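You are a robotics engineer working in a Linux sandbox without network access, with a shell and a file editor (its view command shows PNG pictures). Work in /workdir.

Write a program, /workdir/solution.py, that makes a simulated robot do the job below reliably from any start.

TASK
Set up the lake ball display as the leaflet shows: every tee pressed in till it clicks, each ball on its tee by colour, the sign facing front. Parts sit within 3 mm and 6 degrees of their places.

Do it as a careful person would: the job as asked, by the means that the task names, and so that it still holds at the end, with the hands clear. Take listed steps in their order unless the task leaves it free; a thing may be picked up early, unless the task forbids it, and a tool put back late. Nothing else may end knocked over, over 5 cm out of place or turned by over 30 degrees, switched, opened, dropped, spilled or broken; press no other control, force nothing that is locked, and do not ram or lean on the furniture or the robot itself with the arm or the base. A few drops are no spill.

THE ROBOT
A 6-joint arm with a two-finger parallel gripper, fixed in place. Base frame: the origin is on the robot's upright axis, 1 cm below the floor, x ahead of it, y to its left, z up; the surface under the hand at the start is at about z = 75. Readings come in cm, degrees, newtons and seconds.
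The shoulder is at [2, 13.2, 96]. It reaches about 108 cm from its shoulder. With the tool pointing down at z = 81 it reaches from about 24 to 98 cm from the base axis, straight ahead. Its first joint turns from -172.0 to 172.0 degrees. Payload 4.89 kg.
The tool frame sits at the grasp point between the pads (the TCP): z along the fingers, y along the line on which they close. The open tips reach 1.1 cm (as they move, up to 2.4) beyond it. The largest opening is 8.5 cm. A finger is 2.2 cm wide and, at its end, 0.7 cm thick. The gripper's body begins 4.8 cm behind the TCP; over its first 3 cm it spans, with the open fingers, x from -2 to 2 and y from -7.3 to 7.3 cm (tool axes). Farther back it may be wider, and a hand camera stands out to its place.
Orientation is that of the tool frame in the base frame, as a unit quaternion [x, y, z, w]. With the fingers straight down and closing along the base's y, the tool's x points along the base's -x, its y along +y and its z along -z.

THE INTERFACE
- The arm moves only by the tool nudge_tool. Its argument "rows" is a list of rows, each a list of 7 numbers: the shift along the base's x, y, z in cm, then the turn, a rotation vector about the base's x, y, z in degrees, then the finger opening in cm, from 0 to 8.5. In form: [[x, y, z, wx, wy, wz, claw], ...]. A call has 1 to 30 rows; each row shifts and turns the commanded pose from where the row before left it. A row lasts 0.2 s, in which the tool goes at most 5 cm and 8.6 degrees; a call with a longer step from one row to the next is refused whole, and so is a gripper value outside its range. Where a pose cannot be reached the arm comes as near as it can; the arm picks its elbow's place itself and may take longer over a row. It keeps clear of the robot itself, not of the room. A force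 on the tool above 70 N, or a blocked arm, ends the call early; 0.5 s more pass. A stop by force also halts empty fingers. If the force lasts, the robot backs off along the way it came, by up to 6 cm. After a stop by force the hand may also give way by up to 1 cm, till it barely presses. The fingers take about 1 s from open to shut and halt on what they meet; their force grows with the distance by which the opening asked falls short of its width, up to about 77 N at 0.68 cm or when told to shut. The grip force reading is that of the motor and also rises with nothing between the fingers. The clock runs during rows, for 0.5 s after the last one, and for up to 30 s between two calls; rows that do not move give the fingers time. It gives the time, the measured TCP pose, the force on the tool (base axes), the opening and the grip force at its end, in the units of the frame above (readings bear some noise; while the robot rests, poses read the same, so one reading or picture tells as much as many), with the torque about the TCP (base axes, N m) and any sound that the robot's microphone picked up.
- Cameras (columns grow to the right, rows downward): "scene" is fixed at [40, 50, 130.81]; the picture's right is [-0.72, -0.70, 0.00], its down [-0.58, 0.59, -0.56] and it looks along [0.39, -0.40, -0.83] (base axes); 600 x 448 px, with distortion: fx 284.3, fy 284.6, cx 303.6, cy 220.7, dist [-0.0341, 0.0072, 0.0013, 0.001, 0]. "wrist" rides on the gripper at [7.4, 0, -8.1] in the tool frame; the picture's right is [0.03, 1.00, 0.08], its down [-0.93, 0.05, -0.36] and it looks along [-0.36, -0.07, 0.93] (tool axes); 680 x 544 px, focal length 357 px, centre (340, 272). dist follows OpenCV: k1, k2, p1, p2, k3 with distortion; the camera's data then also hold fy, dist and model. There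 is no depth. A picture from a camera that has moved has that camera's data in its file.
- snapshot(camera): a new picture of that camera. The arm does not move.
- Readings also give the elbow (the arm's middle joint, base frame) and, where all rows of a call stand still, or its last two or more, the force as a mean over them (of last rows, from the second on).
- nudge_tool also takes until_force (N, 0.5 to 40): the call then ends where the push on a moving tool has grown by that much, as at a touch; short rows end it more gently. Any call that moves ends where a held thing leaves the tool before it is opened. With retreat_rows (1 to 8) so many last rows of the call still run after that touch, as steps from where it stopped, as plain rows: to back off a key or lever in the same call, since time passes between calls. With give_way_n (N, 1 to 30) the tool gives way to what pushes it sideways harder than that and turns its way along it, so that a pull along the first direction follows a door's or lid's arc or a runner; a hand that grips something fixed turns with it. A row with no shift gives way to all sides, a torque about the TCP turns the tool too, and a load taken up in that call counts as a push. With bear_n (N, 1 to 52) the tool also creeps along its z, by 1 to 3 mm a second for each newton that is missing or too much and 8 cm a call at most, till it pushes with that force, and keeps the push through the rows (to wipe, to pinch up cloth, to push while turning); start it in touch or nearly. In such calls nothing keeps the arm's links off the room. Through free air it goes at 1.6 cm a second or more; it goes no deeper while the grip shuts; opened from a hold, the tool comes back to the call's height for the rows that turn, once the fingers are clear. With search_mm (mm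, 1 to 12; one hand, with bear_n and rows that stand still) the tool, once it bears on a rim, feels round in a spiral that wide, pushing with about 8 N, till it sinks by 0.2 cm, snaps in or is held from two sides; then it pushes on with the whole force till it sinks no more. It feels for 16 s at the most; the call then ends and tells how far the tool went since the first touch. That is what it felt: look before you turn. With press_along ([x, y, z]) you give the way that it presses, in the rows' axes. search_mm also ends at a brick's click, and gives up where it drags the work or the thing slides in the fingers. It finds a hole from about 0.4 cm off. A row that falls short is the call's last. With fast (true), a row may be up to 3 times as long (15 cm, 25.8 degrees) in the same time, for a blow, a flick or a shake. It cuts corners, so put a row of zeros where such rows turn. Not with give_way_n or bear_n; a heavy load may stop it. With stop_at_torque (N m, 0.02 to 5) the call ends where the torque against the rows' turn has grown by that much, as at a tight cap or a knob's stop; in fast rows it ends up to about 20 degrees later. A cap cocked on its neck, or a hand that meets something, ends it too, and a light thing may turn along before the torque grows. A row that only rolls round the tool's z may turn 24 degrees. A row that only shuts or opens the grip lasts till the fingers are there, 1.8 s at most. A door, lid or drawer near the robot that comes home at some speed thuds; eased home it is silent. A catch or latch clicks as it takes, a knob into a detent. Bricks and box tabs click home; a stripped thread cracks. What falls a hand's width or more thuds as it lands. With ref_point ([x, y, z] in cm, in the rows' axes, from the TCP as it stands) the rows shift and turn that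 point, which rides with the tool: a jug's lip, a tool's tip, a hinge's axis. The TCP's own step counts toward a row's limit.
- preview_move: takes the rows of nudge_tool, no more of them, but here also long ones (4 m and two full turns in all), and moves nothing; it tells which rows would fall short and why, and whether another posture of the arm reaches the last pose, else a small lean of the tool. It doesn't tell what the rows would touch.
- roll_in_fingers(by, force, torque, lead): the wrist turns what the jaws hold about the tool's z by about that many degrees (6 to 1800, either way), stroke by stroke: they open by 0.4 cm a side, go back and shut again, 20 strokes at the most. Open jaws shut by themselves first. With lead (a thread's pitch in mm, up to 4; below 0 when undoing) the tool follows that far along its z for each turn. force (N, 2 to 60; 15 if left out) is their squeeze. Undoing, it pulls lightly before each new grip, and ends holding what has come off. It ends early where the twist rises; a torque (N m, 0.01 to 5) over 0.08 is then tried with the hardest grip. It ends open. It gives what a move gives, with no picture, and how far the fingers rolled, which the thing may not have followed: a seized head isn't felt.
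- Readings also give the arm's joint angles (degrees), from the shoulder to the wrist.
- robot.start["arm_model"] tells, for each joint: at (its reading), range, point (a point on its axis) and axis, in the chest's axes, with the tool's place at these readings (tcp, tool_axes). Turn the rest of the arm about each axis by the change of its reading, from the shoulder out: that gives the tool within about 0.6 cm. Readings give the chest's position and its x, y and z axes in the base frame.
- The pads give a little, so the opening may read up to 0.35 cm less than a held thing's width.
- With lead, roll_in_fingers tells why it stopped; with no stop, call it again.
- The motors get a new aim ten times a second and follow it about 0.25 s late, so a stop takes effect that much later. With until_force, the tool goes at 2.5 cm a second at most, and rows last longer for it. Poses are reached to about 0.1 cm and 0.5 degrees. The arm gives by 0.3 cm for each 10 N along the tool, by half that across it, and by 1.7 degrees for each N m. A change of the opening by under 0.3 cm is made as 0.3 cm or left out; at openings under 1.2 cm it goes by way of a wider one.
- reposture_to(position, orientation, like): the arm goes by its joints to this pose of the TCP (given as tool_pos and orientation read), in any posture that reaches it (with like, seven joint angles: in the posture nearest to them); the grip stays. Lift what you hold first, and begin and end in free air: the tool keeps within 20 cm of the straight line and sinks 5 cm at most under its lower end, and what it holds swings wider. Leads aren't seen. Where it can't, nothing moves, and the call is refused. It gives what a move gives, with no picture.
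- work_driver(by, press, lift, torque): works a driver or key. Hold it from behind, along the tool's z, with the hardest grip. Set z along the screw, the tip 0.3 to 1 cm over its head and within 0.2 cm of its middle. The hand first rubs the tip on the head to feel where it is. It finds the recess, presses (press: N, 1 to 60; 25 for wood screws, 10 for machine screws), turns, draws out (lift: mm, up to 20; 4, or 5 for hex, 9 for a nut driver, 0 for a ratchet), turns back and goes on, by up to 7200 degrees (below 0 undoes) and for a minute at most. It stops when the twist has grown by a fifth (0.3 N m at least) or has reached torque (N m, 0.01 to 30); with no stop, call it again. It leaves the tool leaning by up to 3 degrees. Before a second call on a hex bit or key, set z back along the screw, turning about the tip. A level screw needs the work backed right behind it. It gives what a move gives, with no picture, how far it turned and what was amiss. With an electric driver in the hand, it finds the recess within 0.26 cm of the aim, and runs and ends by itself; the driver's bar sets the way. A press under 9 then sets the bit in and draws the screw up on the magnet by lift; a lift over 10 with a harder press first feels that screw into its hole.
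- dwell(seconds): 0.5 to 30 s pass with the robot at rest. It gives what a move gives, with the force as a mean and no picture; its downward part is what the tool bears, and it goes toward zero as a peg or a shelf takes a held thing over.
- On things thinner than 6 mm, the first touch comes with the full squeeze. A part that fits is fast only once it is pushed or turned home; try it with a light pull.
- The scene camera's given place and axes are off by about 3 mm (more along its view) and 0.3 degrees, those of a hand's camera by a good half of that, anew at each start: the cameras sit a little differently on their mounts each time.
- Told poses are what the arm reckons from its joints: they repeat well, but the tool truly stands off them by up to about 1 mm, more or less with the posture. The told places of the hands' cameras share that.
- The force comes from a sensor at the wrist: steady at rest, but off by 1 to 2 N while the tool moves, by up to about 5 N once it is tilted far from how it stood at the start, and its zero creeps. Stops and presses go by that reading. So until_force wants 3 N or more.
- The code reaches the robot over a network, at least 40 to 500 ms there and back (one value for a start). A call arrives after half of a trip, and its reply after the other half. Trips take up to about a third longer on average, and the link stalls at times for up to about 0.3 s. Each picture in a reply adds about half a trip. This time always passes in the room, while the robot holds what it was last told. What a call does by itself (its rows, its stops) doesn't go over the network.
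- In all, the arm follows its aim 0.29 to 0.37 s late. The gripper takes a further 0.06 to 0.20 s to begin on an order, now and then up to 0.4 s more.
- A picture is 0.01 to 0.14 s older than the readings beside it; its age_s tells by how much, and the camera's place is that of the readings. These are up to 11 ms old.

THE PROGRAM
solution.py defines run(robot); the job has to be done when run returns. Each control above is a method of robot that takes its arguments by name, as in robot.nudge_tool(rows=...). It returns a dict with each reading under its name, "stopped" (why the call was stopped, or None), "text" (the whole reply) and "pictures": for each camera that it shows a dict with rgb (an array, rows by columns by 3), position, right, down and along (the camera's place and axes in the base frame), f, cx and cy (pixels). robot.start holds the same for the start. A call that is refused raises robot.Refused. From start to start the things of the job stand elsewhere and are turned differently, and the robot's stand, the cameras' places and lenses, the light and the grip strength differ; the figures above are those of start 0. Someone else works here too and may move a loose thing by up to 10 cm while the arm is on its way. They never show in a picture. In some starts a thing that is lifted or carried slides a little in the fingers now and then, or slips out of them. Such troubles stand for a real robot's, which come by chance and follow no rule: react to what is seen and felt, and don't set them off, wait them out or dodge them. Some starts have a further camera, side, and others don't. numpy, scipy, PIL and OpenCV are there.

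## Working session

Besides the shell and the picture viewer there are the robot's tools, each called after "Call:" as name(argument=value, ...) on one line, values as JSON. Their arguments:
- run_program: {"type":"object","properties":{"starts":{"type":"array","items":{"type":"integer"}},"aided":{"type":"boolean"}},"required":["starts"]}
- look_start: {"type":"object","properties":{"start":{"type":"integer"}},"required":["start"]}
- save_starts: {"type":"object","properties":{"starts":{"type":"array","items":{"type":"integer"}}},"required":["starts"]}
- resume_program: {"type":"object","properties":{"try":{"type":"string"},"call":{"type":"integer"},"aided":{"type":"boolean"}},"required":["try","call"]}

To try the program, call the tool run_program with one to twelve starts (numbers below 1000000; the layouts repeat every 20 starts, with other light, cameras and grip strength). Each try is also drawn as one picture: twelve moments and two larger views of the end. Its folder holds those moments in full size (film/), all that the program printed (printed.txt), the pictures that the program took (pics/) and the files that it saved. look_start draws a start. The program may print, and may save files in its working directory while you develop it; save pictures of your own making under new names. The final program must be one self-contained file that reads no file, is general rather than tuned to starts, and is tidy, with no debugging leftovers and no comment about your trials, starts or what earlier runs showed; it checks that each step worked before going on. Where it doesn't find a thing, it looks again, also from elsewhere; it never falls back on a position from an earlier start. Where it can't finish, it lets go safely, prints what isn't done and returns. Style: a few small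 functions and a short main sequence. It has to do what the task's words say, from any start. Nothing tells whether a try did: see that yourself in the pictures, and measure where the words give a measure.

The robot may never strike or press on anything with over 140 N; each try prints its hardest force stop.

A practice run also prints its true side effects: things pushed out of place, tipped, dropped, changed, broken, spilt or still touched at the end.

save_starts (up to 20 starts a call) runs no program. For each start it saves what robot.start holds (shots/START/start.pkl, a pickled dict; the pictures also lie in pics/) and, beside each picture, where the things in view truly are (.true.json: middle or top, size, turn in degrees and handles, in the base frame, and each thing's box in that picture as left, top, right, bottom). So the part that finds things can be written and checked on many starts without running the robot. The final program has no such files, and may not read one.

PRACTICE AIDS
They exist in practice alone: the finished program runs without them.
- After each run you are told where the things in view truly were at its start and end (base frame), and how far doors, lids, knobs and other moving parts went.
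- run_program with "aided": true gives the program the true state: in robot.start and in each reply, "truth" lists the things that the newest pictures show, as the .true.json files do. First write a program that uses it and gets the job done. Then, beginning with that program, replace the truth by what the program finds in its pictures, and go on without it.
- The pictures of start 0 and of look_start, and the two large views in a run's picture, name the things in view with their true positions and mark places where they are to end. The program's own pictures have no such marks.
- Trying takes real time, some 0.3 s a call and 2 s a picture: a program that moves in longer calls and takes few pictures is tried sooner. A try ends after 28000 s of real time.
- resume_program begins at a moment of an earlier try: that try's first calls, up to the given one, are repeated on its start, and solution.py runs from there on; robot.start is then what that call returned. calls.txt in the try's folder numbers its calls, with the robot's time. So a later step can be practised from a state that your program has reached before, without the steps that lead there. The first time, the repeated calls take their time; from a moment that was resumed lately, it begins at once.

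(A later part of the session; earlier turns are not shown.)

```bash
cd /workdir && wc -l src/*.py && cat src/1_geometry.py && cat src/2_vision.py
```

```text
  174 src/1_geometry.py
  559 src/2_vision.py
  238 src/3_arm.py
  530 src/4_job.py
   79 src/9_dev.py
 1580 total
"""Sets up the lake ball display in the leaflet's order: steps, tees, posts, sign, balls.

Parts are found in pictures of the wrist camera and measured by matching their outlines.
Grips and paths are chosen with a model of the arm. Lengths are in cm, angles in degrees,
and a pose is a 4 x 4 matrix.
"""
from contextlib import suppress
from copy import deepcopy
from itertools import cycle, product

import cv2
import numpy as np
from numpy.linalg import inv, norm
from scipy.spatial.transform import Rotation

X, Y, Z = np.eye(3)
ROUGH_TABLE_HEIGHT = 75.0

# The kit at full size; its true scale is measured on the base. A part's frame lies in the
# middle of its box, and the display's front is at -y.
SIZES = {
    "base": (26, 21, 2.3),
    "long step": (17, 5.2, 2.2),
    "tall step": (9, 5.2, 4.4),
    "tee": (1.3, 1.3, 4.1),
    "post": (1.6, 1.6, 15.5),
    "sign": (21, 0.6, 5.6),
    "ball": (4.27, 4.27, 4.27),
}
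BUSHES = {
    "tall step": [(0, 0)],
    "long step": [(-4, 0), (4, 0)],
    "base": [(-8, -7.5), (0, -7.5), (8, -7.5)],
}
DOWEL_HOLES = {"tall step": [(-3, 0), (3, 0)], "long step": [(-6.8, 0), (6.8, 0)], "base": []}
STEP_ROWS = {"long step": -1.8, "tall step": 4.0}
SOCKETS = [(-8.5, 8.6), (8.5, 8.6)]
BUSH_RADIUS, DOWEL_HOLE_RADIUS, SOCKET_WIDTH = 0.75, 0.43, 1.66
# How far each part slides into or onto what holds it.
ENGAGEMENT = {"long step": 1.6, "tall step": 1.6, "tee": 1.5, "post": 1.6, "sign": 2.5, "ball": 0.06}
# Height and radius along a tee, from its point to the rim of its cup.
TEE_PROFILE = np.array([(-2.05, 0.08), (-1.55, 0.24), (-0.56, 0.24), (-0.55, 0.6), (-0.25, 0.6),
                        (-0.24, 0.4), (0.95, 0.4), (1.65, 0.65), (2.05, 0.65)])

# The leaflet's card, and on it the middle and size of the plan "from above".
LEAFLET_SIZE, LEAFLET_SLOPE = (42, 29.7, 0.6), 62
PLAN_MIDDLE, PLAN_SIZE = (12.65, -10.4), (8.5, 6.87)


class Setback(Exception):
    """A step did not go as planned."""


def unit(vectors):
    return vectors / np.maximum(norm(vectors, axis=-1, keepdims=True), 1e-9)


def wrap(angle, low=-180):
    return (angle - low) % 360 + low


def shift(x, y, z):
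    pose = np.eye(4)
    pose[:3, 3] = x, y, z
    return pose


def turn(vector):
    """The pose, or poses, turned by a rotation vector."""
    vector = np.asarray(vector, float)
    pose = np.tile(np.eye(4), vector.shape[:-1] + (1, 1))
    pose[..., :3, :3] = Rotation.from_rotvec(vector, degrees=True).as_matrix()
    return pose


def twist(change):
    return shift(*change[:3]) @ turn(change[3:6])


def zoom(scale):
    return np.diag([scale, scale, scale, 1.0])


def frame(origin, z_axis, x_hint):
    """The pose with this z axis whose x axis is nearest to the hint."""
    z_axis = unit(z_axis)
    y_axis = unit(np.cross(z_axis, x_hint))
    pose = shift(*origin)
    pose[:3, :3] = np.column_stack([np.cross(y_axis, z_axis), y_axis, z_axis])
    return pose


def apply(pose, points):
    return np.asarray(points) @ np.swapaxes(pose[..., :3, :3], -1, -2) + pose[..., None, :3, 3]


def turn_between(start, end):
    return Rotation.from_matrix(end[:3, :3] @ start[:3, :3].T).as_rotvec(degrees=True)


def heading(angle):
    return np.array([np.cos(np.radians(angle)), np.sin(np.radians(angle)), 0])


def bearing(vector):
    return np.degrees(np.arctan2(vector[1], vector[0]))


def lattice(xs, ys, zs):
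    return np.array(list(product(xs, ys, zs)), float)


class Thing:
    """A box in the room, with corners that may be rounded."""

    def __init__(self, kind, pose, scale=1.0, size=None, colour=None):
        self.kind, self.pose, self.scale, self.colour = kind, pose, scale, colour
        self.size = np.array(SIZES[kind] if size is None else size, float)
        self.close_views = []

    @property
    def middle(self):
        return self.pose[:3, 3]

    @property
    def half(self):
        return self.size * self.scale / 2

    @property
    def grip_width(self):
        return 2 * self.half[2 if self.kind == "sign" else 1]

    def posed(self, pose):
        return Thing(self.kind, pose, self.scale, self.size, self.colour)

    def moved(self, change):
        return self.posed(change @ self.pose)

    def points(self, full_size_points):
        return apply(self.pose @ zoom(self.scale), full_size_points)

    def corners(self):
        return self.points(lattice(*[(-side / 2, side / 2) for side in self.size]))

    def distance(self, points):
        rounding = self.half[0] * {"ball": 1, "tee": 0.7}.get(self.kind, 0)
        over = np.abs((points - self.middle) @ self.pose[:3, :3]) - self.half + rounding
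        return norm(np.maximum(over, 0), axis=-1) + np.minimum(over.max(-1), 0) - rounding

    def spheres(self):
        """Rows of x, y, z and radius that fill the thing."""
        radius = self.half[0] if self.kind == "ball" else min(self.half.min(), 1.0)
        middles = lattice(*[np.linspace(-side, side, int(np.ceil(1.6 * side)) + 1)
                            for side in self.half - radius])
        return np.column_stack([apply(self.pose, middles), np.full(len(middles), radius)])


def seats(kind):
    """Where the middles of the parts of a kind belong, in the frame of the full-size base."""
    deck = SIZES["base"][2] / 2
    if kind in STEP_ROWS:
        return np.array([(0, STEP_ROWS[kind], deck + SIZES[kind][2] / 2)])
    if kind == "tee":
        rims = [(seats(holder)[0] if holder in STEP_ROWS else np.zeros(3)) + (x, y, SIZES[holder][2] / 2)
                for holder in BUSHES for x, y in BUSHES[holder]]
    elif kind == "post":
        rims = [(x, y, deck) for x, y in SOCKETS]
    elif kind == "sign":
        rims = [seats("post").mean(0) + Z * SIZES["post"][2] / 2]
    else:
        rims = seats("tee") + Z * SIZES["tee"][2] / 2
    return np.array(rims) + Z * (SIZES[kind][2] / 2 - ENGAGEMENT[kind])


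# ---------------------------------------------------------------- pictures

def finger_tip(gap):
    """How far the finger tips reach beyond the TCP at an opening."""
    return np.sqrt(5.75 ** 2 - (gap / 2 - 0.57) ** 2) - 3.3


def camera_pose(picture):
    return frame(picture["position"], np.array(picture["along"]), picture["right"])


class View:
    """A picture of the wrist camera, with the pixels that the fingers leave free."""

    def __init__(self, picture, mount_error, tool, gap):
        self.focal = np.array([picture["f"], picture.get("fy", picture["f"])])
        self.centre = np.array([picture["cx"], picture["cy"]]) - 0.5
        rgb = np.asarray(picture["rgb"], np.float32)
        if "dist" in picture:
            lens = np.diag([*self.focal, 1.0])
            lens[:2, 2] = self.centre
            rgb = cv2.undistort(rgb, lens, np.array(picture["dist"], float))
        self.rgb = cv2.GaussianBlur(rgb, (0, 0), 0.7)
        self.pose = camera_pose(picture) @ mount_error
        self.tool = tool
        self.free = np.ones(rgb.shape[:2], np.float32)
        inner, tip = gap / 2, finger_tip(gap)
        pad = lattice((-1.15, 1.15), (inner, inner + 1.3), (tip + 0.1, tip - 4))
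        links = np.vstack([lattice((-2, 2), (inner, inner + 3.4), [tip - 3.7]),
                           lattice((-2, 2), (inner / 2, 7.5), [-5.5])])
        for block, side in product((pad, links), (-1, 1)):
            self.cover(apply(tool, block * (1, side, 1)))
        self.table_rgb = table_colour(self)

    @property
    def eye(self):
        return self.pose[:3, 3]

    def pixels(self, local):
        return local[..., :2] / np.maximum(local[..., 2:], 0.3) * self.focal + self.centre

    def project(self, points):
        return self.pixels((points - self.eye) @ self.pose[:3, :3])

    def rays(self, pixels):
        flat = (np.asarray(pixels) - self.centre) / self.focal
        return unit(flat @ self.pose[:3, :2].T + self.pose[:3, 2])

    def cast(self, pixels, height):
        rays = self.rays(pixels)
        return self.eye + rays * (height - self.eye[2]) / np.minimum(rays[..., 2:], -1e-3)

    def cover(self, corners):
        """Leaves out the pixels in which a body with these corners lies."""
        hull = cv2.convexHull(self.project(corners).round().astype(np.int32))
        cv2.fillConvexPoly(self.free, hull, 0)

    def sees(self, points):
        return sample(self.free, self.project(points)) > 0.99

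    def colours(self, points):
        return sample(self.rgb, self.project(points))

    def likeness(self, colour, points):
        return likeness(self.colours(points), colour, self.table_rgb)

    def blobs(self, colour, least_area):
        return blob_middles(likeness(self.rgb, colour, self.table_rgb) * self.free > 0.5, least_area)


def sample(image, pixels):
    grid = np.asarray(pixels, np.float32)
    values = cv2.remap(image, grid if grid.ndim == 3 else grid.reshape(1, -1, 2), None, cv2.INTER_LINEAR)
    return values.reshape(grid.shape[:-1] + image.shape[2:])


def ramp(value, low, high):
    return np.clip((value - low) / (high - low), 0, 1)


def likeness(rgb, colour, table_rgb):
    """How well pixels fit a colour, from 0 to 1. Pale and dark ones are told against the table's."""
    red, green, blue = np.moveaxis(np.log(rgb + 8), -1, 0)
    table_red, table_green, table_blue = np.log(table_rgb + 8)
    cool = blue - red - (table_blue - table_red)
    felt = ramp(green - red, 0.2, 0.4) * ramp(green - blue, 0.1, 0.25) * ramp(green - table_green, -1.3, -1)
    if colour == "green":
        return felt
    if colour == "pink":
        return ramp(red - green, 0.16, 0.36) * ramp(blue - green, -0.13, 0.1)
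    if colour == "wood":
        return ramp(cool, -0.2, -0.4) * ramp(red - green, 0.08, 0.16)
    if colour == "white":
        return ramp(cool, 0, 0.15) * ramp(blue - table_blue, -0.2, 0.1) * ramp(abs(red - green), 0.3, 0.2)
    return ramp(cool, 0.03, 0.2) * (1 - felt)


def table_colour(view):
    points = lattice(np.arange(32, 90, 1.0), np.arange(-45, 65, 1.0), [ROUGH_TABLE_HEIGHT])
    rgb = view.colours(points)
    plain = view.sees(points) & (rgb.min(1) > 0.55 * rgb.max(1)) & (rgb.max(1) > 70)
    return np.median(rgb[plain], axis=0) if plain.sum() > 30 else np.percentile(view.rgb, 70, axis=(0, 1))


def blob_middles(mask, least_area):
    _, _, stats, middles = cv2.connectedComponentsWithStats(mask.astype(np.uint8))
    return middles[1:][stats[1:, cv2.CC_STAT_AREA] >= least_area]


# ---------------------------------------------------------------- outlines

def straight_edge(start, end, outward):
    """Rows of a point on an edge, the edge's direction there and the way out of the part."""
    count = int(np.clip(2.5 * norm(end - start), 7, 36))
    return np.array([(point, unit(end - start), outward)
                     for point in np.linspace(start, end, count + 2)[1:-1]])


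def square_edge(middle, first, second, sense=1):
    return np.vstack([straight_edge(middle + out - along, middle + out + along, sense * unit(out))
                      for out, along in ((first, second), (-first, second), (second, first), (-second, first))])


def round_edge(middle, radius, axis=Z, sense=1, count=16):
    spokes = np.array([heading(angle) for angle in np.arange(count) * 360 / count])
    spokes = spokes @ frame(middle, axis, np.eye(3)[np.abs(axis).argmin()])[:3, :3].T
    return np.stack([middle + radius * spokes, np.cross(axis, spokes), sense * spokes], axis=1)


def felt_outline(kind, half):
    top = half[2]
    edges = [square_edge(Z * top, X * half[0], Y * half[1])]
    edges += [round_edge((x, y, top), BUSH_RADIUS, sense=-1) for x, y in BUSHES[kind]]
    edges += [round_edge((x, y, top), DOWEL_HOLE_RADIUS, sense=-1) for x, y in DOWEL_HOLES[kind]]
    if kind == "base":
        edges += [square_edge(np.array([x, y, top]), X * SOCKET_WIDTH / 2, Y * SOCKET_WIDTH / 2, -1)
                  for x, y in SOCKETS]
    return np.vstack(edges)


def box_outline(half, eye):
    """The edges between a face that the eye sees and one that it does not."""
    arms, edges = np.diag(half), []
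    for (i, j, k), first, second in product(((0, 1, 2), (1, 2, 0), (2, 0, 1)), (-1, 1), (-1, 1)):
        if (first * eye[i] > half[i]) != (second * eye[j] > half[j]):
            middle = first * arms[i] + second * arms[j]
            edges.append(straight_edge(middle - arms[k], middle + arms[k], unit(middle)))
    return np.vstack(edges)


def post_outline(half, eye):
    """The long face that is turned most to the eye."""
    facing, across = (X, Y) if abs(eye[0]) > abs(eye[1]) else (Y, X)
    return square_edge(facing * np.sign(eye @ facing) * half[0], across * half[0], Z * half[2])


def tee_outline(eye, with_pin):
    """The points of a stack of rings that no other ring hides."""
    heights = np.arange(-205 if with_pin else -55, 206, 10) / 100
    radii = np.interp(heights, *TEE_PROFILE.T)
    toward = unit(eye)
    side = unit(np.cross(Z, toward + 1e-6 * X))
    up, depth = np.cross(toward, side), np.cross(Z, side) * np.copysign(1, toward[2])
    squash = max(abs(toward[2]), 0.3)
    rings, angles = np.array(list(product(range(len(heights)), range(0, 360, 15)))).T
    across, along = np.cos(np.radians(angles)), np.sin(np.radians(angles))
    u, v = radii[rings] * across, heights[rings] * up[2] + radii[rings] * along * squash
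    shown = (np.hypot(u[:, None], (v[:, None] - heights * up[2]) / squash) > radii - 0.004).all(1)
    points = np.outer(heights[rings], Z) + np.outer(u, side) + np.outer(radii[rings] * along, depth)
    outward = unit(np.outer(across, side) + np.outer(along / squash, up))
    return np.stack([points, np.cross(toward, outward), outward], axis=1)[shown]


def outline(thing, eye, held):
    """The edges by which a thing is measured, for an eye given in its full-size frame."""
    half = thing.size / 2
    if thing.kind in BUSHES:
        return felt_outline(thing.kind, half)
    if thing.kind == "tee":
        return tee_outline(eye, with_pin=held or thing.pose[2, 2] < 0.7)
    if thing.kind == "ball":
        share = (half[0] / norm(eye)) ** 2
        return round_edge(eye * share, half[0] * np.sqrt(1 - share), unit(eye), count=60)
    if thing.kind == "post":
        return post_outline(half, eye)
    if thing.kind == "leaflet":
        return square_edge(np.array([*PLAN_MIDDLE, 0]), X * PLAN_SIZE[0] / 2, Y * PLAN_SIZE[1] / 2)
    return box_outline(half, eye)


# The mixes of red, green and blue that fall off at a thing's edge; for the others any change counts.
EDGE_MIXES = {"base": [(-1, 1, 0)], "long step": [(-1, 1, 0)], "tall step": [(-1, 1, 0)],
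              "tee": [(0.5, -1, 0.5)], "sign": [(-0.9, 0, 0.55), (1, -1, 0)], "leaflet": [(-0.6, 0, 0)]}
EDGE_STEP, FAINTEST_EDGE = 0.25, 6


def edge_profiles(thing, view, local, span, held):
    """The outline's visible points, their pixels and normals, and the contrast along each normal."""
    points, directions, outward = np.moveaxis(outline(thing, inv(local)[:3, 3], held), 1, 0)
< truncated lines 381-454 >
...pread is along and about the axes."""
    axes = shift(*thing.middle) if axes is None else axes
    inner = inv(axes) @ thing.pose
    change, quality = match_outline(
        thing, views, lambda change, view: inv(view.pose) @ axes @ twist(change) @ inner @ zoom(thing.scale),
        spread, reach, slide)
    found = thing.posed(axes @ twist(change) @ inner)
    if thing.colour and colour_of(found, views) != thing.colour:
        quality = 0
    return found.pose, quality


def calibrate(base, views):
    """Corrects the base's pose and scale, and gives the error of the camera's mount."""
    def placement(change, view):
        return inv(view.pose @ twist(change[7:13])) @ base.pose @ twist(change) @ zoom(base.scale + change[6])

    change, quality = match_outline(base, views, placement, [1, 1, 1, 0, 0, 3, 0.04] + [0.25] * 6, 1.5)
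    if quality < 0.6:
        raise Setback("the base does not show clearly")
    base.pose, base.scale = base.pose @ twist(change), base.scale + change[6]
    return twist(change[7:13])


# ---------------------------------------------------------------- finding things

CELL, MAP_CELLS, MAP_MIDDLE = 0.25, 600, np.array([58, 10])


def map_points(cells, height):
    flat = (np.asarray(cells) - MAP_CELLS / 2) * CELL + MAP_MIDDLE
    return np.concatenate([flat, np.full(flat.shape[:-1] + (1,), height)], axis=-1)


def colour_map(views, colour, height):
    """A map of the work area that tells where the views show a colour at this height."""
    points = map_points(np.dstack(np.meshgrid(np.arange(MAP_CELLS), np.arange(MAP_CELLS))), height)
    total, weights = 0, 0.01
    for view in views:
        weight = view.sees(points) * unit(points - view.eye)[..., 2] ** 4
        total, weights = total + weight * view.likeness(colour, points), weights + weight
    return (total / weights).astype(np.float32)


def patch_scores(chart, length, width):
    """How well a patch that lies along the map's rows is filled and stands out at each cell."""
    def mean(x, y, size_x, size_y):
        blurred = cv2.blur(chart, (int(size_x / CELL) | 1, int(size_y / CELL) | 1))
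        return np.roll(blurred, (round(y / CELL), round(x / CELL)), axis=(0, 1))

    inside = np.min([mean(third * length / 3, 0, length / 3 - 0.2, width - 0.4) for third in (-1, 0, 1)], axis=0)
    around = [mean(0, side * (width / 2 + 0.9), length, 0.6) for side in (-1, 1)]
    around += [mean(side * (length / 2 + 0.9), 0, 0.6, width) for side in (-1, 1)]
    return inside - (np.mean(around, axis=0) + np.max(around, axis=0)) / 2


def find_patches(views, colour, height, length, width):
    """Poses of the patches of a colour and size, best first, with x along their length."""
    chart = colour_map(views, colour, height)
    best, angles = np.zeros_like(chart), np.zeros_like(chart)
    for angle in range(0, 180, 3) if length > width else [0]:
        spin = cv2.getRotationMatrix2D((MAP_CELLS / 2, MAP_CELLS / 2), angle, 1)
        scores = patch_scores(cv2.warpAffine(chart, spin, chart.shape), length, width)
        scores = cv2.warpAffine(cv2.blur(scores, (3, 3)), cv2.invertAffineTransform(spin), chart.shape)
        angles[scores > best] = angle
        best = np.maximum(best, scores)
    poses = []
    while best.max() > 0.25 and len(poses) < 10:
        row, column = np.unravel_index(best.argmax(), best.shape)
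        poses.append(shift(*map_points((column, row), height)) @ turn(Z * angles[row, column]))
        taken = ((float(column), float(row)), ((length + 2) / CELL, (width + 2) / CELL), float(angles[row, column]))
        cv2.fillConvexPoly(best, cv2.boxPoints(taken).astype(np.int32), 0)
    return poses


def clearest(views, point, count=3):
    """The views that look most steeply down on a point."""
    return sorted((view for view in views if view.sees(point)), key=lambda view: unit(point - view.eye)[2])[:count]


def mean_likeness(views, points, colour):
    values = np.concatenate([view.likeness(colour, points)[view.sees(points)] for view in views])
    return values.sum() / max(len(values), 1)


def find_base(views, table):
    scale = 0.96
    length, width, thickness = np.array(SIZES["base"]) * scale
    for pose in find_patches(views, "green", table + thickness, length, width):
        near, matches = clearest(views, pose[:3, 3], 4), []
        for way in (0, 180) if len(near) > 1 else ():
            base = Thing("base", pose @ shift(0, 0, -thickness / 2) @ turn(Z * way), scale)
            for _ in range(2):
                change, quality = match_outline(
                    base, near, lambda change, view: inv(view.pose) @ base.pose @ twist(change) @ zoom(base.scale + change[6]),
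                    (1, 1, 1, 0, 0, 4, 0.04), 1.5)
                base.pose, base.scale = base.pose @ twist(change), base.scale + change[6]
            holes = base.points([(x, y, base.size[2] / 2) for x, y in BUSHES["base"] + SOCKETS])
            matches.append((quality - mean_likeness(near, holes, "green"), base))
        if matches and max(score for score, _ in matches) > 0.2:
            return max(matches, key=lambda match: match[0])[1]
    raise Setback("the base is not to be seen")


def plan_points(leaflet, points):
    """Where points of the display are drawn in the leaflet's plan."""
    drawn = np.asarray(points) * (1, 1, 0) * PLAN_SIZE[0] / SIZES["base"][0]
    return leaflet.points(drawn + (*PLAN_MIDDLE, 0))


def find_leaflet(views, table):
    """The leaflet, known by its plan: a green field with six balls, on white paper."""
    height = table + 0.3 + (LEAFLET_SIZE[1] / 2 + PLAN_MIDDLE[1]) * np.sin(np.radians(LEAFLET_SLOPE))
    field = square_edge(np.zeros(3), 11.5 * X, 9.9 * Y)[:, 0]
    paper = square_edge(np.zeros(3), 15 * X, 11.7 * Y)[:, 0]
    guesses = []
    for view in views:
        for pixel in view.blobs("green", 300):
            for angle in range(-130, -49, 10):
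                pose = shift(*view.cast(pixel, height)) @ turn(Z * angle) @ turn(X * LEAFLET_SLOPE)
                leaflet = Thing("leaflet", pose @ shift(-PLAN_MIDDLE[0], -PLAN_MIDDLE[1], 0), size=LEAFLET_SIZE)
                if view.sees(plan_points(leaflet, paper)).all():
                    shares = [mean_likeness([view], plan_points(leaflet, points), "green")
                              for points in (field, paper, seats("ball"))]
                    guesses.append((shares[0] - shares[1] - shares[2], leaflet))
    for score, leaflet in sorted(guesses, key=lambda guess: -guess[0])[:6]:
        middle = plan_points(leaflet, [(0, 0, 0)])[0]
        leaflet.pose, quality = measure(leaflet, clearest(views, middle), (1, 1, 0.2, 0, 0, 8), 1, shift(*middle))
        if score > 0.3 and quality > 0.6:
            return leaflet
    raise Setback("the leaflet is not to be seen")


def ball_colour(rgb):
    red, green, blue = np.log(rgb[rgb[:, 0] >= 0.75 * rgb[:, 0].max()] + 8).T
    redness, yellowness = np.percentile([red - green, green - blue], 65, axis=1)
    return "orange" if redness > 0.23 else "yellow" if yellowness > 0.35 else "white"


def colour_of(ball, views):
    inside = ball.points(lattice(*[(-1, 0, 1)] * 3))
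    return ball_colour(np.vstack([view.colours(inside) for view in views]))


def read_colours(leaflet, views):
    """The colour that the plan shows on each tee."""
    spot = lattice((-0.7, 0, 0.7), (-0.7, 0, 0.7), [0])
    spots = [plan_points(leaflet, seat + spot) for seat in seats("ball")]
    whole = [view for view in views if view.sees(np.vstack(spots)).all()]
    if not whole:
        raise Setback("the leaflet's plan is hidden")
    view = min(whole, key=lambda view: norm(view.eye - spots[0][0]))
    return [ball_colour(view.colours(points)) for points in spots]


def find_parts(kind, views, level, scale):
    """The parts of a kind that the views show lying on a level."""
    size = np.array(SIZES[kind]) * scale
    colour, top, depth, length, width, attitude = {
        "long step": ("green", size[2], size[2] / 2, size[0], size[1], np.eye(4)),
        "tall step": ("green", size[2], size[2] / 2, size[0], size[1], np.eye(4)),
        "post": ("white", size[0], size[0] / 2, size[2], size[0], frame((0, 0, 0), X, Y)),
        "sign": ("slate", 3 * size[1], size[1] / 2, size[0], size[2], turn(X * -90)),
    }[kind]
    for pose in find_patches(views, colour, level + top, length, width):
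        part = Thing(kind, pose @ shift(0, 0, -depth) @ attitude, scale)
        if near := clearest(views, part.middle, 2):
            part.pose, quality = measure(part, near, (1, 1, 0.3, 0, 0, 8), 1)
            if quality > 0.55:
                yield part


def round_middles(view, height, radius):
    """The points at a height around which a view shows the outline of a ball."""
    slopes = np.array([cv2.Sobel(view.rgb, -1, *order) for order in ((1, 0), (0, 1))])
    rows, columns = np.nonzero(cv2.Canny(*slopes.astype(np.int16), 25, 50, L2gradient=True) * view.free)
    pixels, slopes = np.column_stack([columns, rows]), slopes[:, rows, columns]
    along = unit(slopes[::-1, np.arange(len(rows)), norm(slopes, axis=0).argmax(1)].T) * (1, -1)
    rims, across = view.cast(pixels, height), unit(np.cross(view.rays(pixels), view.rays(pixels + along)))
    middles = np.vstack([rims + radius * across, rims - radius * across])
    shares = (middles - view.eye) @ view.pose[:3, 2] / (2 * np.pi * radius * view.focal[0])
    votes = np.histogram2d(*view.project(middles).T[::-1], [np.arange(side + 1) - 0.5 for side in view.free.shape],
                           weights=shares * (unit(middles - view.eye)[:, 2] < -0.7))[0]
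    return view.cast(blob_middles(cv2.boxFilter(votes, -1, (5, 5), normalize=False) > 0.3, 2), height)


def find_balls(views, table, scale):
    """The balls that two views show, best first."""
    radius, matches = SIZES["ball"][0] * scale / 2, []
    for point in np.vstack([round_middles(view, table + 1.5 * radius, radius) for view in views]):
        ball, near = Thing("ball", shift(*point), scale), clearest(views, point)
        if len(near) > 1 and all(norm(other.middle - point) > 0.7 for _, other in matches):
            ball.pose, quality = measure(ball, near, (1, 1, 1.5, 0, 0, 0), 1.5)
            ball.colour = colour_of(ball, near)
            if quality > 0.65:
                matches.append((quality, ball))
    return [ball for _, ball in sorted(matches, key=lambda match: -match[0])]


def spot_tees(views, table, scale):
    """Rough places of tees, the clearly pink and steeply seen ones first."""
    spots = []
    for view in views:
        for point in view.cast(view.blobs("pink", 25), table + 2.9):
            pinkness, slope = np.log(view.colours(point) + 8) @ (1, -2, 1), unit(point - view.eye)[2]
            if pinkness > 0.45 and slope < -0.8:
                spots.append((slope + (pinkness < 0.65), Thing("tee", shift(*point), scale)))
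    return [tee for _, tee in sorted(spots, key=lambda spot: spot[0])]


def tee_likeness(tee, views):
    """How pink the views are along a tee, less how pink they are around it."""
    axis = tee.points(np.outer(np.linspace(-0.4, 1.9, 8), Z))
    score = mean_likeness(views, axis, "pink")
    for view in views:
        points, _, outward = np.moveaxis(outline(tee, apply(inv(tee.pose), [view.eye])[0], False), 1, 0)
        inner, outer = (mean_likeness([view], tee.points(points + way * outward), "pink") for way in (-0.12, 0.2))
        score += (inner - outer) / len(views)
    return score / 2


def crossings(first, second, table):
    """The points near the table at which two views both show something pink."""
    rays = [view.rays(view.blobs("pink", 60)) for view in (first, second)]
    for one, other in product(*rays):
        lengths = np.linalg.lstsq(np.column_stack([one, -other]), second.eye - first.eye, rcond=None)[0]
        ends = first.eye + lengths[0] * one, second.eye + lengths[1] * other
        if norm(ends[0] - ends[1]) < 0.5 and 0 < ends[0][2] - table < 10:
            yield np.mean(ends, axis=0)


def find_tees(views, table, scale):
    """The tees that close views from different sides show, standing or lying."""
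    matches = []
    for point in (point for pair in zip(views, views[1:]) for point in crossings(*pair, table)):
        poses = [shift(*point) @ shift(0, 0, -0.8)]
        poses += [frame(point, heading(angle), Z) @ shift(0, 0, -0.5) for angle in range(0, 360, 15)]
        tee = max((Thing("tee", pose, scale) for pose in poses), key=lambda guess: tee_likeness(guess, views))
        tee.pose, quality = measure(tee, views, (0.3, 0.3, 0.3, 8, 8, 0), 0.2, tee.pose)
        matches.append((min(quality, tee_likeness(tee, views)), tee))
    tees = []
    for score, tee in sorted(matches, key=lambda match: -match[0]):
        apart = [norm(view.project(tee.middle) - view.project(other.middle)) for view, other in product(views, tees)]
        if score > 0.55 and min(apart, default=99) > 12:
            tees.append(tee)
    return tees


def slot_contrast(post, views):
    """How much darker than the shaft the place of the post's slot looks."""
    contrasts = [0]
    for view, side in product(views, (-1, 1)):
        slot, shaft = (post.points(lattice([side * post.size[0] / 2], (-0.1, 0, 0.1), np.linspace(low, low + 1.2, 6)))
                       for low in (5.5, 3.6))
        if side * unit(view.eye - slot[0]) @ post.pose[:3, 0] > 0.3 and view.sees(np.vstack([slot, shaft])).all():
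            contrasts.append(np.log(view.colours(shaft)[:, 2].mean() / view.colours(slot)[:, 2].mean()))
    return max(contrasts)


def title_contrast(sign, views):
    """How much white lettering shows where the sign's title belongs."""
    title = sign.points(lattice(np.linspace(-7.3, 7.3, 120), [-sign.size[1] / 2], np.linspace(0.4, 1.6, 5)))
    steps = []
    for view in views:
        blue, seen = view.colours(title)[:, 2], view.sees(title)
        if unit(view.eye - sign.middle) @ sign.pose[:3, 1] < -0.15:
            steps.extend(np.abs(blue[5:] - blue[:-5])[seen[5:] & seen[:-5]])
    return sum(steps) / max(len(steps), 200) / 40


def orient(part, views):
    """Turns a post's or the sign's pose the way round that the views show. Tells whether they do."""
    if part.kind == "post":
        contrast, turns = slot_contrast, [turn(Y * end) @ turn(Z * roll) for end in (0, 180) for roll in (0, 90)]
    else:
        contrast, turns = title_contrast, [np.eye(4), turn(Y * 180)]
    scores = np.array([contrast(Thing(part.kind, part.pose @ way, part.scale), views) for way in turns])
    part.pose = part.pose @ turns[scores.argmax()]
    second, best = np.sort(scores)[-2:]
    return best > 0.15 and best > 1.7 * second


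def find_cash_box(views, table, leaflet):
    """Boxes around whatever is big and grey to the left of the leaflet."""
    return [Thing("cash box", pose @ shift(0, 0, -3), size=(21, 16, 10))
            for pose in find_patches(views, "slate", table + 8, 21, 16)
            if (inv(leaflet.pose) @ pose)[0, 3] < -leaflet.half[0] and norm(pose[:3, 3] - SHOULDER) > 70]
```

```bash
cd /workdir && sed -n 200,285p src/2_vision.py
```

```text
    pixels = view.pixels(apply(local, points))
    normals = unit(view.pixels(apply(local, points + 0.01 * directions)) - pixels)[:, ::-1] * (1, -1)
    away = view.pixels(apply(local, points + 0.01 * outward)) - pixels
    normals *= np.sign((away * normals).sum(1, keepdims=True))
    offsets = np.arange(-span - 1, span + 1.01, EDGE_STEP)
    lines = pixels[:, None] + normals[:, None] * offsets[:, None]
    rgb = sample(view.rgb, lines)
    free = sample(np.ones_like(view.free) if held else view.free, lines) > 0.99
    lag = round(2 / EDGE_STEP)
    change, free = rgb[:, :-lag] - rgb[:, lag:], free[:, :-lag] & free[:, lag:]
    if thing.kind in EDGE_MIXES:
        contrast = np.max([change @ mix for mix in EDGE_MIXES[thing.kind]], axis=0)
    else:
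        contrast = 0.6 * norm(change, axis=2)
    seen = free[:, free.shape[1] // 2]
    return points[seen], pixels[seen], normals[seen], (contrast * free)[seen]


def common_offsets(normals, contrast, span):
    """How far along each normal the best shift of the whole outline leads."""
    steps = np.arange(-span, span + 0.1, 1.0)
    shifts = lattice(steps, steps, [0])[:, :2]
    shifts = shifts[norm(shifts, axis=1) <= span]
    offsets = shifts @ normals.T
    votes = np.sqrt(contrast.clip(0, 50))[np.arange(len(normals)), ((offsets + span) / EDGE_STEP).round().astype(int)]
    return offsets[(votes.mean(1) * (1 - 0.1 * norm(shifts, axis=1) / span)).argmax()]


def find_edges(thing, view, local, window, reach, held):
    """Outline points with the pixel and normal of the edge found for each, and how many were in view."""
    span = window + min(round(reach * view.focal[0] / norm(local[:3, 3])), 40)
    points, pixels, normals, contrast = edge_profiles(thing, view, local, span, held)
    if not len(points):
        return points, pixels, normals, 0
    offsets = np.arange(contrast.shape[1]) * EDGE_STEP - span
    expected = common_offsets(normals, contrast, span) if reach else np.zeros(len(points))
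    apart = np.abs(offsets - expected[:, None])
    peaks = offsets[(contrast * (apart <= window) * (1 - 0.2 * (apart / window) ** 2)).argmax(1)]
    near = contrast * (np.abs(offsets - peaks[:, None]) <= 1.5)
    crest = (near - 0.75 * near.max(1, keepdims=True)).clip(0)
    found = (near.max(1) > FAINTEST_EDGE) & (np.abs(peaks - expected) < window - 0.1)
    places = (crest @ offsets)[found] / crest.sum(1)[found]
    return points[found], pixels[found] + normals[found] * places[:, None], normals[found], len(points)


def match_outline(thing, views, placement, spread, reach, slide=None):
    """Finds the change, of about the given spread, for which placement(change, view) lays the
    thing's outline on the edges in the views. Also gives the share of the outline that fits.
    For a thing in the hand, slide is the shift at which the search begins."""
    held = slide is not None
    spread = np.append(spread, 1.0 if held else 0.3)  # the last unknown is how far blur moves every edge
    scaled, identity = np.zeros(len(spread)), np.eye(len(spread))
    if held:
        scaled[:3] = slide / spread[:3]

    def misses(guess):
        change = guess * spread
        return change[-1] + np.concatenate([
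            ((view.pixels(apply(placement(change, view), points)) - pixels) * normals).sum(1)
            for view, (points, pixels, normals, _) in zip(views, edges)])

    for window, search in ((5, reach), (5, 0), (4, 0), (3, 0), (3, 0)):
        edges = [find_edges(thing, view, placement(scaled * spread, view), window, search, held) for view in views]
        for tolerance in (8, 3, 1.5) if search else (1.5, 0.7):
            miss = misses(scaled)
            slopes = np.column_stack([(misses(scaled + 0.01 * step) - miss) / 0.01 for step in identity])
            weighted = slopes.T / (1 + (miss / tolerance) ** 2) ** 2
            scaled -= np.linalg.solve(weighted @ slopes + identity, weighted @ miss + scaled)
    in_view = sum(edge[3] for edge in edges)
    return (scaled * spread)[:-1], (np.abs(misses(scaled)) < 1.2).sum() / max(in_view, 25)


def measure(thing, views, spread, reach, axes=None, slide=None):
    """The pose that fits the views best, and how well. The spread is along and about the axes."""
    axes = shift(*thing.middle) if axes is None else axes
    inner = inv(axes) @ thing.pose
    change, quality = match_outline(
        thing, views, lambda change, view: inv(view.pose) @ axes @ twist(change) @ inner @ zoom(thing.scale),
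        spread, reach, slide)
    found = thing.posed(axes @ twist(change) @ inner)
    if thing.colour and colour_of(found, views) != thing.colour:
        quality = 0
    return found.pose, quality


def calibrate(base, views):
```

```bash
cd /workdir && cat src/3_arm.py src/9_dev.py build.py mkresume.py
```

```text
# ---------------------------------------------------------------- the arm
# A posture is the TCP's x, y and z, the pitch of the wrist and the angles of the last two joints.

SHOULDER = np.array([6, 0, 96])
UPPER_ARM, FOREARM, SIDE_OFFSET, WRIST_LINK, HAND_LENGTH = 42.5, 39.2, 13.4, 10, 24.2
JOINT_RANGES = np.array([(-100, 120), (-15, 100), (19, 155), (-60, 262), (-144, 144), (-168, 168)])
LINK_RADII = np.array([7, 7, 7, 7, 5.5, 5, 5, 5, 5.5, 6.5, 6.5])
FINGERS_DOWN = turn(Y * 180)
WIDE_OPEN, HOVER, STIFFNESS = 8.5, 5, 28


def solve_arm(postures):
    """For each posture: the tool's pose, the joint angles and points along the arm's links."""
    target, (pitch, bend, roll) = postures[:, :3] - SHOULDER, postures[:, 3:].T
    link = turn(np.outer(pitch, Y))
    hand = link @ turn(np.outer(90 - bend, X)) @ turn(np.outer(-roll, Z)) @ FINGERS_DOWN
    side = SIDE_OFFSET + HAND_LENGTH * hand[:, 1, 2]
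    ahead = np.sqrt(np.maximum(norm(target[:, :2], axis=1) ** 2 - side ** 2, 0))
    swing = bearing(target.T) - bearing((ahead, side))
    wrist = np.column_stack([ahead, side, target[:, 2]]) - HAND_LENGTH * hand[:, :3, 2]
    end = (wrist - WRIST_LINK * link[:, :3, 0]) * (1, 0, 1)
    fold = np.arccos(np.clip((norm(end, axis=1) ** 2 - UPPER_ARM ** 2 - FOREARM ** 2) / (2 * UPPER_ARM * FOREARM), -1, 1))
    fold[np.minimum(ahead, wrist[:, 0]) < 18] = 0
    lift = np.arctan2(end[:, 0], end[:, 2]) - np.arctan2(FOREARM * np.sin(fold), UPPER_ARM + FOREARM * np.cos(fold))
    elbow = UPPER_ARM * (np.outer(np.sin(lift), X) + np.outer(np.cos(lift), Z))
    points = [*np.linspace(0.4 * elbow, elbow, 3) + SIDE_OFFSET * Y, *np.linspace(elbow, end, 6), end + SIDE_OFFSET * Y, wrist]
    turret = shift(*SHOULDER) @ turn(np.outer(swing, Z))
    tools = turret @ hand
    tools[:, :3, 3] = postures[:, :3]
    joints = np.column_stack([swing, np.degrees(lift), np.degrees(fold), np.degrees(lift + fold) - pitch, bend, roll])
    return tools, joints, apply(turret, np.stack(points, axis=1))


def postures_for(tools):
    """The postures that reach the tool poses: first all with the wrist plain, then with it flipped."""
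    wrist = tools[:, :3, 3] - HAND_LENGTH * tools[:, :3, 2] - SHOULDER
    swing = bearing(wrist.T) - np.degrees(np.arcsin(np.minimum(SIDE_OFFSET / norm(wrist[:, :2], axis=1), 1)))
    hand = turn(np.outer(-swing, Z)) @ tools @ FINGERS_DOWN
    pitch, roll = bearing((hand[:, 2, 2], hand[:, 0, 2])), -bearing((hand[:, 1, 1], hand[:, 1, 0]))
    bend = np.degrees(np.arccos(np.clip(-hand[:, 1, 2], -1, 1)))
    return np.vstack([np.column_stack([tools[:, :3, 3], pitch, bend, roll]),
                      np.column_stack([tools[:, :3, 3], wrap(pitch + 180), -bend, wrap(roll + 180)])])


def hand_spheres(gap, mount):
    """Rows of x, y, z and radius that fill the hand and its camera, in the tool frame."""
    inner, tip = gap / 2, finger_tip(gap)
    knuckle, driver = np.array([inner + 2.55, tip - 5.1]), np.array([5.55 + 0.2 * inner, -6.4 - 0.55 * inner])
    finger = [(x, inner + y, tip, 0) for x in (-1.1, 1.1) for y in (0, 0.75)]
    finger += [(x, inner + 0.4, tip - back, 0.4) for x in (-0.7, 0, 0.7) for back in (0.4, 1.3, 2.6)]
    finger += [(0, inner + 0.65, tip - back, 0.75) for back in (1.6, 2.6, 3.6)]
    finger += [(x, inner + 0.75, tip - 4.45, 0.9) for x in (-1.2, 0, 1.2)]
    finger += [(x, *point, 0.9) for x in (-0.7, 0.7) for point in np.linspace(knuckle, driver, 4)]
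    finger += [(0, 2, -6.5, 2.5), (-5, 1, -9, 2.3), (-5, 1, -12, 2.3)]
    body = [(0, 0, z, 5) for z in (-11, -15, -19)]
    camera = apply(mount, lattice((-1.1, 1.1), (-1.1, 1.1, 3), [-1.3]))
    return np.vstack([finger, np.array(finger) * (1, -1, 1, 1), body, np.column_stack([camera, np.full(6, 1.9)])])


def clearances(postures, body, obstacles):
    """For each posture, the room left to each obstacle, to the arm itself and to the joints' ends."""
    tools, joints, links = solve_arm(postures)
    middles = apply(tools, body[:, :3])
    points, radii = np.concatenate([middles, links], axis=1), np.append(body[:, 3], LINK_RADII)
    room = [(thing.distance(points) - radii).min(1) for thing in obstacles]
    own = norm(middles[:, :, None] - links[:, None, :-2], axis=-1) - body[:, 3:] - LINK_RADII[:-2]
    slack = np.minimum(joints - JOINT_RANGES[:, 0], JOINT_RANGES[:, 1] - joints)
    return np.column_stack([*room, own.min((1, 2)), slack / 2])


def awkwardness(postures, body, obstacles):
    """Grows where a posture is cramped or stretched, or its wrist flipped or singular; infinite if impossible."""
    room, joints = clearances(postures, body, obstacles), solve_arm(postures)[1]
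    fold, bend, roll = joints[:, [2, 4, 5]].T
    cost = (2 * np.exp(-room.clip(0) / 0.6).sum(1) + 2 * ramp(fold, 45, 19) + 4 * (bend < 0)
            + 4 * ramp(abs(abs(bend) - 90), 45, 80) + ramp(abs(roll), 150, 168))
    return np.where((room.min(1) > 0.08) & (abs(bend) > 12), cost, np.inf)


def raised(pose, height):
    return shift(0, 0, height) @ pose


def backed_off(tool):
    return tool @ shift(0, 0, -5)


def working_costs(tools, body, obstacles):
    """The awkwardness of coming down to tool poses and of backing off from them, by posture."""
    costs = np.zeros(2 * len(tools))
    for poses in (tools, raised(tools, HOVER), backed_off(tools)):
        if (possible := costs < np.inf).any():
            costs[possible] = np.maximum(costs[possible], awkwardness(postures_for(poses)[possible], body, obstacles))
    return costs


def wrist_work(start, postures):
    return np.abs(postures - start)[:, 3:] @ (0.006, 0.006, 0.003)


def fill_path(corners):
    """Postures through the corners, at most a row apart."""
    path = [corners[:1]]
    for start, end in zip(corners, corners[1:]):
        tools = solve_arm(np.linspace(start, end, 9))[0]
        turning = 8 * max(norm(turn_between(*pair)) for pair in zip(tools, tools[1:]))
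        count = np.ceil(max(norm((end - start)[:3]) / 4, turning / 7, np.abs(end - start)[3:].max() / 8) - 1e-6)
        path.append(np.linspace(start, end, int(count) + 1)[1:])
    return np.vstack(path)


def detours(start, goal):
    """Corners of paths up, across and down: plain ones, ones that turn the wrist in stages, and swerving ones."""
    def over(posture, height, pull):
        outward = (posture[:3] - SHOULDER)[:2]
        return np.array([*(posture[:2] + pull * (58 * unit(outward) - outward)), height, *posture[3:]])

    plain, staged = [], []
    for pull, rise in product((0, 0.5, 1), (0, 2, 5, 9, 15, 22, 30)):
        height = max(start[2], goal[2]) + rise
        first, last = over(start, height, pull), over(goal, height, pull)
        for middle in ([], [np.append(first[:3], last[3:])], [np.append(last[:3], first[3:])]):
            plain.append([start, first, *middle, last, goal])
        for early in product((False, True), repeat=3):
            middle = np.append(over((first + last) / 2, height, 1)[:3], np.where(early, goal[3:], start[3:]))
            staged.append([start, first, middle, last, goal])
    swerves = np.random.default_rng(0).normal(size=(300, 6)) * (3, 3, 0, 20, 12, 20)
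    return plain, staged, [[start, *corners[1:-1] + swerve, goal] for corners, swerve in zip(cycle(plain + staged), swerves)]


def route(start, goal, body, obstacles):
    """A short and roomy path between two postures."""
    least = np.minimum(clearances(np.array([start, goal]), body, obstacles).min(0) - 0.1, 0.8)
    best, best_cost = None, np.inf
    for group in detours(start, goal):
        for path in sorted((fill_path(np.array(corners)) for corners in group), key=len):
            if len(path) < best_cost:
                room = clearances(np.vstack([path, (path[1:] + path[:-1]) / 2]), body, obstacles)
                cost = len(path) + ((3 - room.min(1)).clip(0) ** 2).sum()
                if (room > least).all() and cost < best_cost:
                    best, best_cost = path, cost
        if best is not None:
            return best
    keep_route(start, goal, body, obstacles)  #dev
    raise Setback("there is no free path")


class Arm:
    """Moves the robot, and keeps track of the part in its hand (with its pose in the tool frame)."""

    def __init__(self, robot):
        self.robot, self.reading = robot, robot.start
        self.claw, self.held, self.taken_at, self.clicked = WIDE_OPEN, None, None, False
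        self.mount = inv(self.tool) @ camera_pose(robot.start["pictures"]["wrist"])
        self.mount_error = np.eye(4)

    @property
    def tool(self):
        attitude = Rotation.from_quat(self.reading["orientation"]).as_rotvec(degrees=True)
        return shift(*self.reading["tool_pos"]) @ turn(attitude)

    @property
    def gap(self):
        return float(np.clip(self.reading["finger_gap"], 0, WIDE_OPEN))

    @property
    def posture(self):
        _, lift, _, fold, wrist, bend, roll = self.reading["joint angles"]
        return np.array([*self.reading["tool_pos"], lift + fold - wrist, bend, roll])

    def body(self):
        if self.held:
            return np.vstack([hand_spheres(self.gap, self.mount), self.held.spheres()])
        return hand_spheres(self.gap, self.mount)

    def view(self):
        picture = self.robot.snapshot(camera="wrist")["pictures"]["wrist"]
        view = View(picture, self.mount_error, self.tool, self.gap)
        if self.held:
            view.cover(self.held.moved(self.tool).corners())
        keep_view(self, view, picture)  #dev
        return view

    def follow(self, tools, **options):
        """Passes through the tool poses, a row for each. Tells whether nothing stopped it."""
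        aim, rows = self.tool, []
        for tool in tools:
            step = np.append((tool - aim)[:3, 3], turn_between(aim, tool)).round(2)
            aim = shift(*aim[:3, 3]) @ twist(step) @ shift(*-aim[:3, 3]) @ aim
            rows.append([*step.tolist(), round(float(self.claw), 2)])
        for first in range(0, len(rows), 30):
            try:
                self.reading = self.robot.nudge_tool(rows=rows[first:first + 30], **options)
            except self.robot.Refused as refusal:
                raise Setback(f"a move was refused: {refusal}") from refusal
            self.clicked |= any(sound in self.reading["text"].partition("heard:")[2] for sound in ("snap", "click"))
            if self.held and self.gap < self.held.grip_width - 0.45:
                self.held = None
                raise Setback("it slipped out of the fingers")
            if "out of reach" in self.reading["text"]:
                raise Setback("the arm fell short")
            if self.reading["stopped"]:
                return False
        return True

    def move(self, goal, step=3.0, **options):
        """Goes straight to a tool pose. Tells whether nothing stopped it."""
        start = self.tool
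        way, turning = (goal - start)[:3, 3], turn_between(start, goal)
        shares = np.linspace(0, 1, int(max(norm(way) / step, norm(turning) / 5)) + 2)[1:]
        tools = turn(np.outer(shares, turning)) @ start
        tools[:, :3, 3] = start[:3, 3] + np.outer(shares, way)
        return self.follow(tools, **options)

    def travel(self, goal, obstacles):
        """Goes to a posture by a free path."""
        for _ in range(3):
            path = route(self.posture, goal, self.body(), obstacles)
            if not self.follow(solve_arm(path)[0][1:]):
                raise Setback("the arm was stopped on its way")
            if (np.abs(self.posture - goal) < (0.5, 0.5, 0.5, 4, 4, 4)).all():
                return
            note("travel missed", self.posture - goal)  #dev
        raise Setback("the arm did not get there")

    def reach_any(self, tools, obstacles, penalties=0, margin=1.0):
        """Travels to the handiest of some tool poses and gives its index."""
        postures = postures_for(tools)
        costs = (awkwardness(postures, self.body() + (0, 0, 0, margin), obstacles)
                 + wrist_work(self.posture, postures) + np.resize(penalties, len(postures)))
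        if costs.min() == np.inf:
            raise Setback("the place is out of reach")
        self.travel(postures[costs.argmin()], obstacles)
        return costs.argmin() % len(tools)

    def set_claw(self, opening):
        self.claw = np.clip(opening, 0, WIDE_OPEN)
        self.follow([self.tool] * 2)


# ---------------------------------------------------------------- development only
import pickle, time, traceback
np.set_printoptions(suppress=True, precision=2, linewidth=220)
DEV = dict(calls=0, views={}, fits=[], truth=[], routes=[], benches=[])


def note(*words):
    print("[%d]" % DEV["calls"], *[round(float(w), 2) if isinstance(w, (float, np.floating)) else w for w in words], file=open("log.txt", "a"))


def keep_view(arm, view, picture):
    view.number = DEV["calls"]
    DEV["views"][view.number] = dict(picture={k: v for k, v in picture.items() if k != "rgb"}, error=arm.mount_error,
                                     tool=arm.tool, gap=arm.gap, held=arm.held and plain(arm.held), truth=DEV["truth"])


def plain(thing):
    return {k: v for k, v in vars(thing).items() if k != "close_views"} | dict(pose=thing.pose.copy())


def keep_route(start, goal, body, obstacles):
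    DEV["routes"].append((DEV["calls"], start, goal, body, [plain(t) for t in obstacles]))


def keep_bench(bench):
    DEV["benches"].append(dict(call=DEV["calls"], table=bench.table, base=plain(bench.base), leaflet=plain(bench.leaflet), fitted=list(bench.fitted),
                               fixtures=[plain(t) for t in bench.fixtures], loose=[plain(t) for t in bench.loose]))


_measure = measure


def measure(thing, views, spread, reach, axes=None, slide=None):
    held = slide is not None
    pose, quality = _measure(thing, views, spread, reach, axes, slide)
    DEV["fits"].append(dict(call=DEV["calls"], thing=plain(thing), views=[getattr(v, "number", -1) for v in views], spread=spread, reach=reach,
                            axes=axes, held=held, pose=pose, quality=quality,
                            free=[cv2.imencode(".png", v.free.astype(np.uint8))[1] for v in views]))
    return pose, quality


class Logged:
    def __init__(self, robot):
        self.robot, self.start, self.Refused = robot, robot.start, robot.Refused
        self.log = open("moves.txt", "w")
        if "wrist" not in self.start["pictures"]:
            self.start = dict(self.start, pictures=robot.snapshot(camera="wrist")["pictures"])

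    def snapshot(self, **options):
        DEV["calls"] += 1
        reply = self.robot.snapshot(**options)
        DEV["truth"] = reply.get("truth", [])
        return reply

    def nudge_tool(self, rows, **options):
        DEV["calls"] += 1
        r = self.robot.nudge_tool(rows=rows, **options)
        known = ("time", "tool_pos", "orientation", "wrist_force", "moment", "finger_gap", "grasp_force", "joint angles", "elbow", "chest", "mean force", "joints allow")
        extra = [line for line in r["text"].splitlines() if not line.startswith(known)]
        print(DEV["calls"], "t", r["time"], "n", len(rows), np.sum(rows, 0)[:3], "claw", rows[-1][6], options or "", "->", r["tool_pos"], "F", r["wrist_force"],
              "M", r["moment"], "gap", r["finger_gap"], r["grasp_force"], *extra, file=self.log, flush=True)
        if any(w in r["text"].lower() for w in ("thud", "left the", "slip", "crack")) or "out of reach" in r["text"] or "stops so far" in r["text"] and r["stopped"] or r["stopped"] and "until_force" not in options:
            note("!!", *extra)
        return r


_run = run


def run(robot):
    began = time.process_time()
    try:
        _run(Logged(robot))
    except Exception:
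        note("CRASH", traceback.format_exc())
    note("cpu", time.process_time() - began)
    pickle.dump(DEV, open("dev.pkl", "wb"))
import sys,re
parts=[open('/workdir/src/%s.py'%n).read().rstrip('\n')+'\n' for n in ('1_geometry','2_vision','3_arm','4_job')]
s='\n\n'.join(parts)
if 'final' in sys.argv: s=''.join(l for l in s.splitlines(True) if not l.rstrip().endswith('#dev'))
else: s+=open('/workdir/src/9_dev.py').read()
for a in sys.argv[1:]:
    if a.endswith('.py'): s+='\n'+open(a).read()
open('/workdir/solution.py','w').write(s); compile(s,'solution.py','exec'); print(len(s.splitlines()),'lines')
# python mkresume.py 019_start305 279  -> resume.py (append with: python build.py resume.py)
import sys,base64
from dev import *
r=Run(sys.argv[1]); call=int(sys.argv[2]); d=min((b for b in r.dev['benches'] if b['call']>=call),key=lambda b:b['call'])
L=lambda t:dict(t,pose=t['pose'].tolist(),size=t['size'].tolist(),scale=float(t['scale']))
last=sys.argv[3] if len(sys.argv)>3 else None
open('resume.py','w').write('''
def get_bearings(arm, bench, _attempt):
    T = lambda d: Thing(d["kind"], np.array(d["pose"]), d["scale"], d["size"], d["colour"])
    bench.table, bench.base, bench.leaflet = %r, T(%r), T(%r)
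    bench.fitted, bench.colours = dict.fromkeys(%r), "orange yellow yellow white white white".split()
    bench.fixtures = keep_out(bench.leaflet)
    arm.mount_error = np.array(%r)
    look_again(arm, bench)
'''%(float(d['table']),L(d['base']),L(d['leaflet']),d['fitted'],r.error.tolist())+('del PLACES[%s:]\n'%last if last else ''))
```

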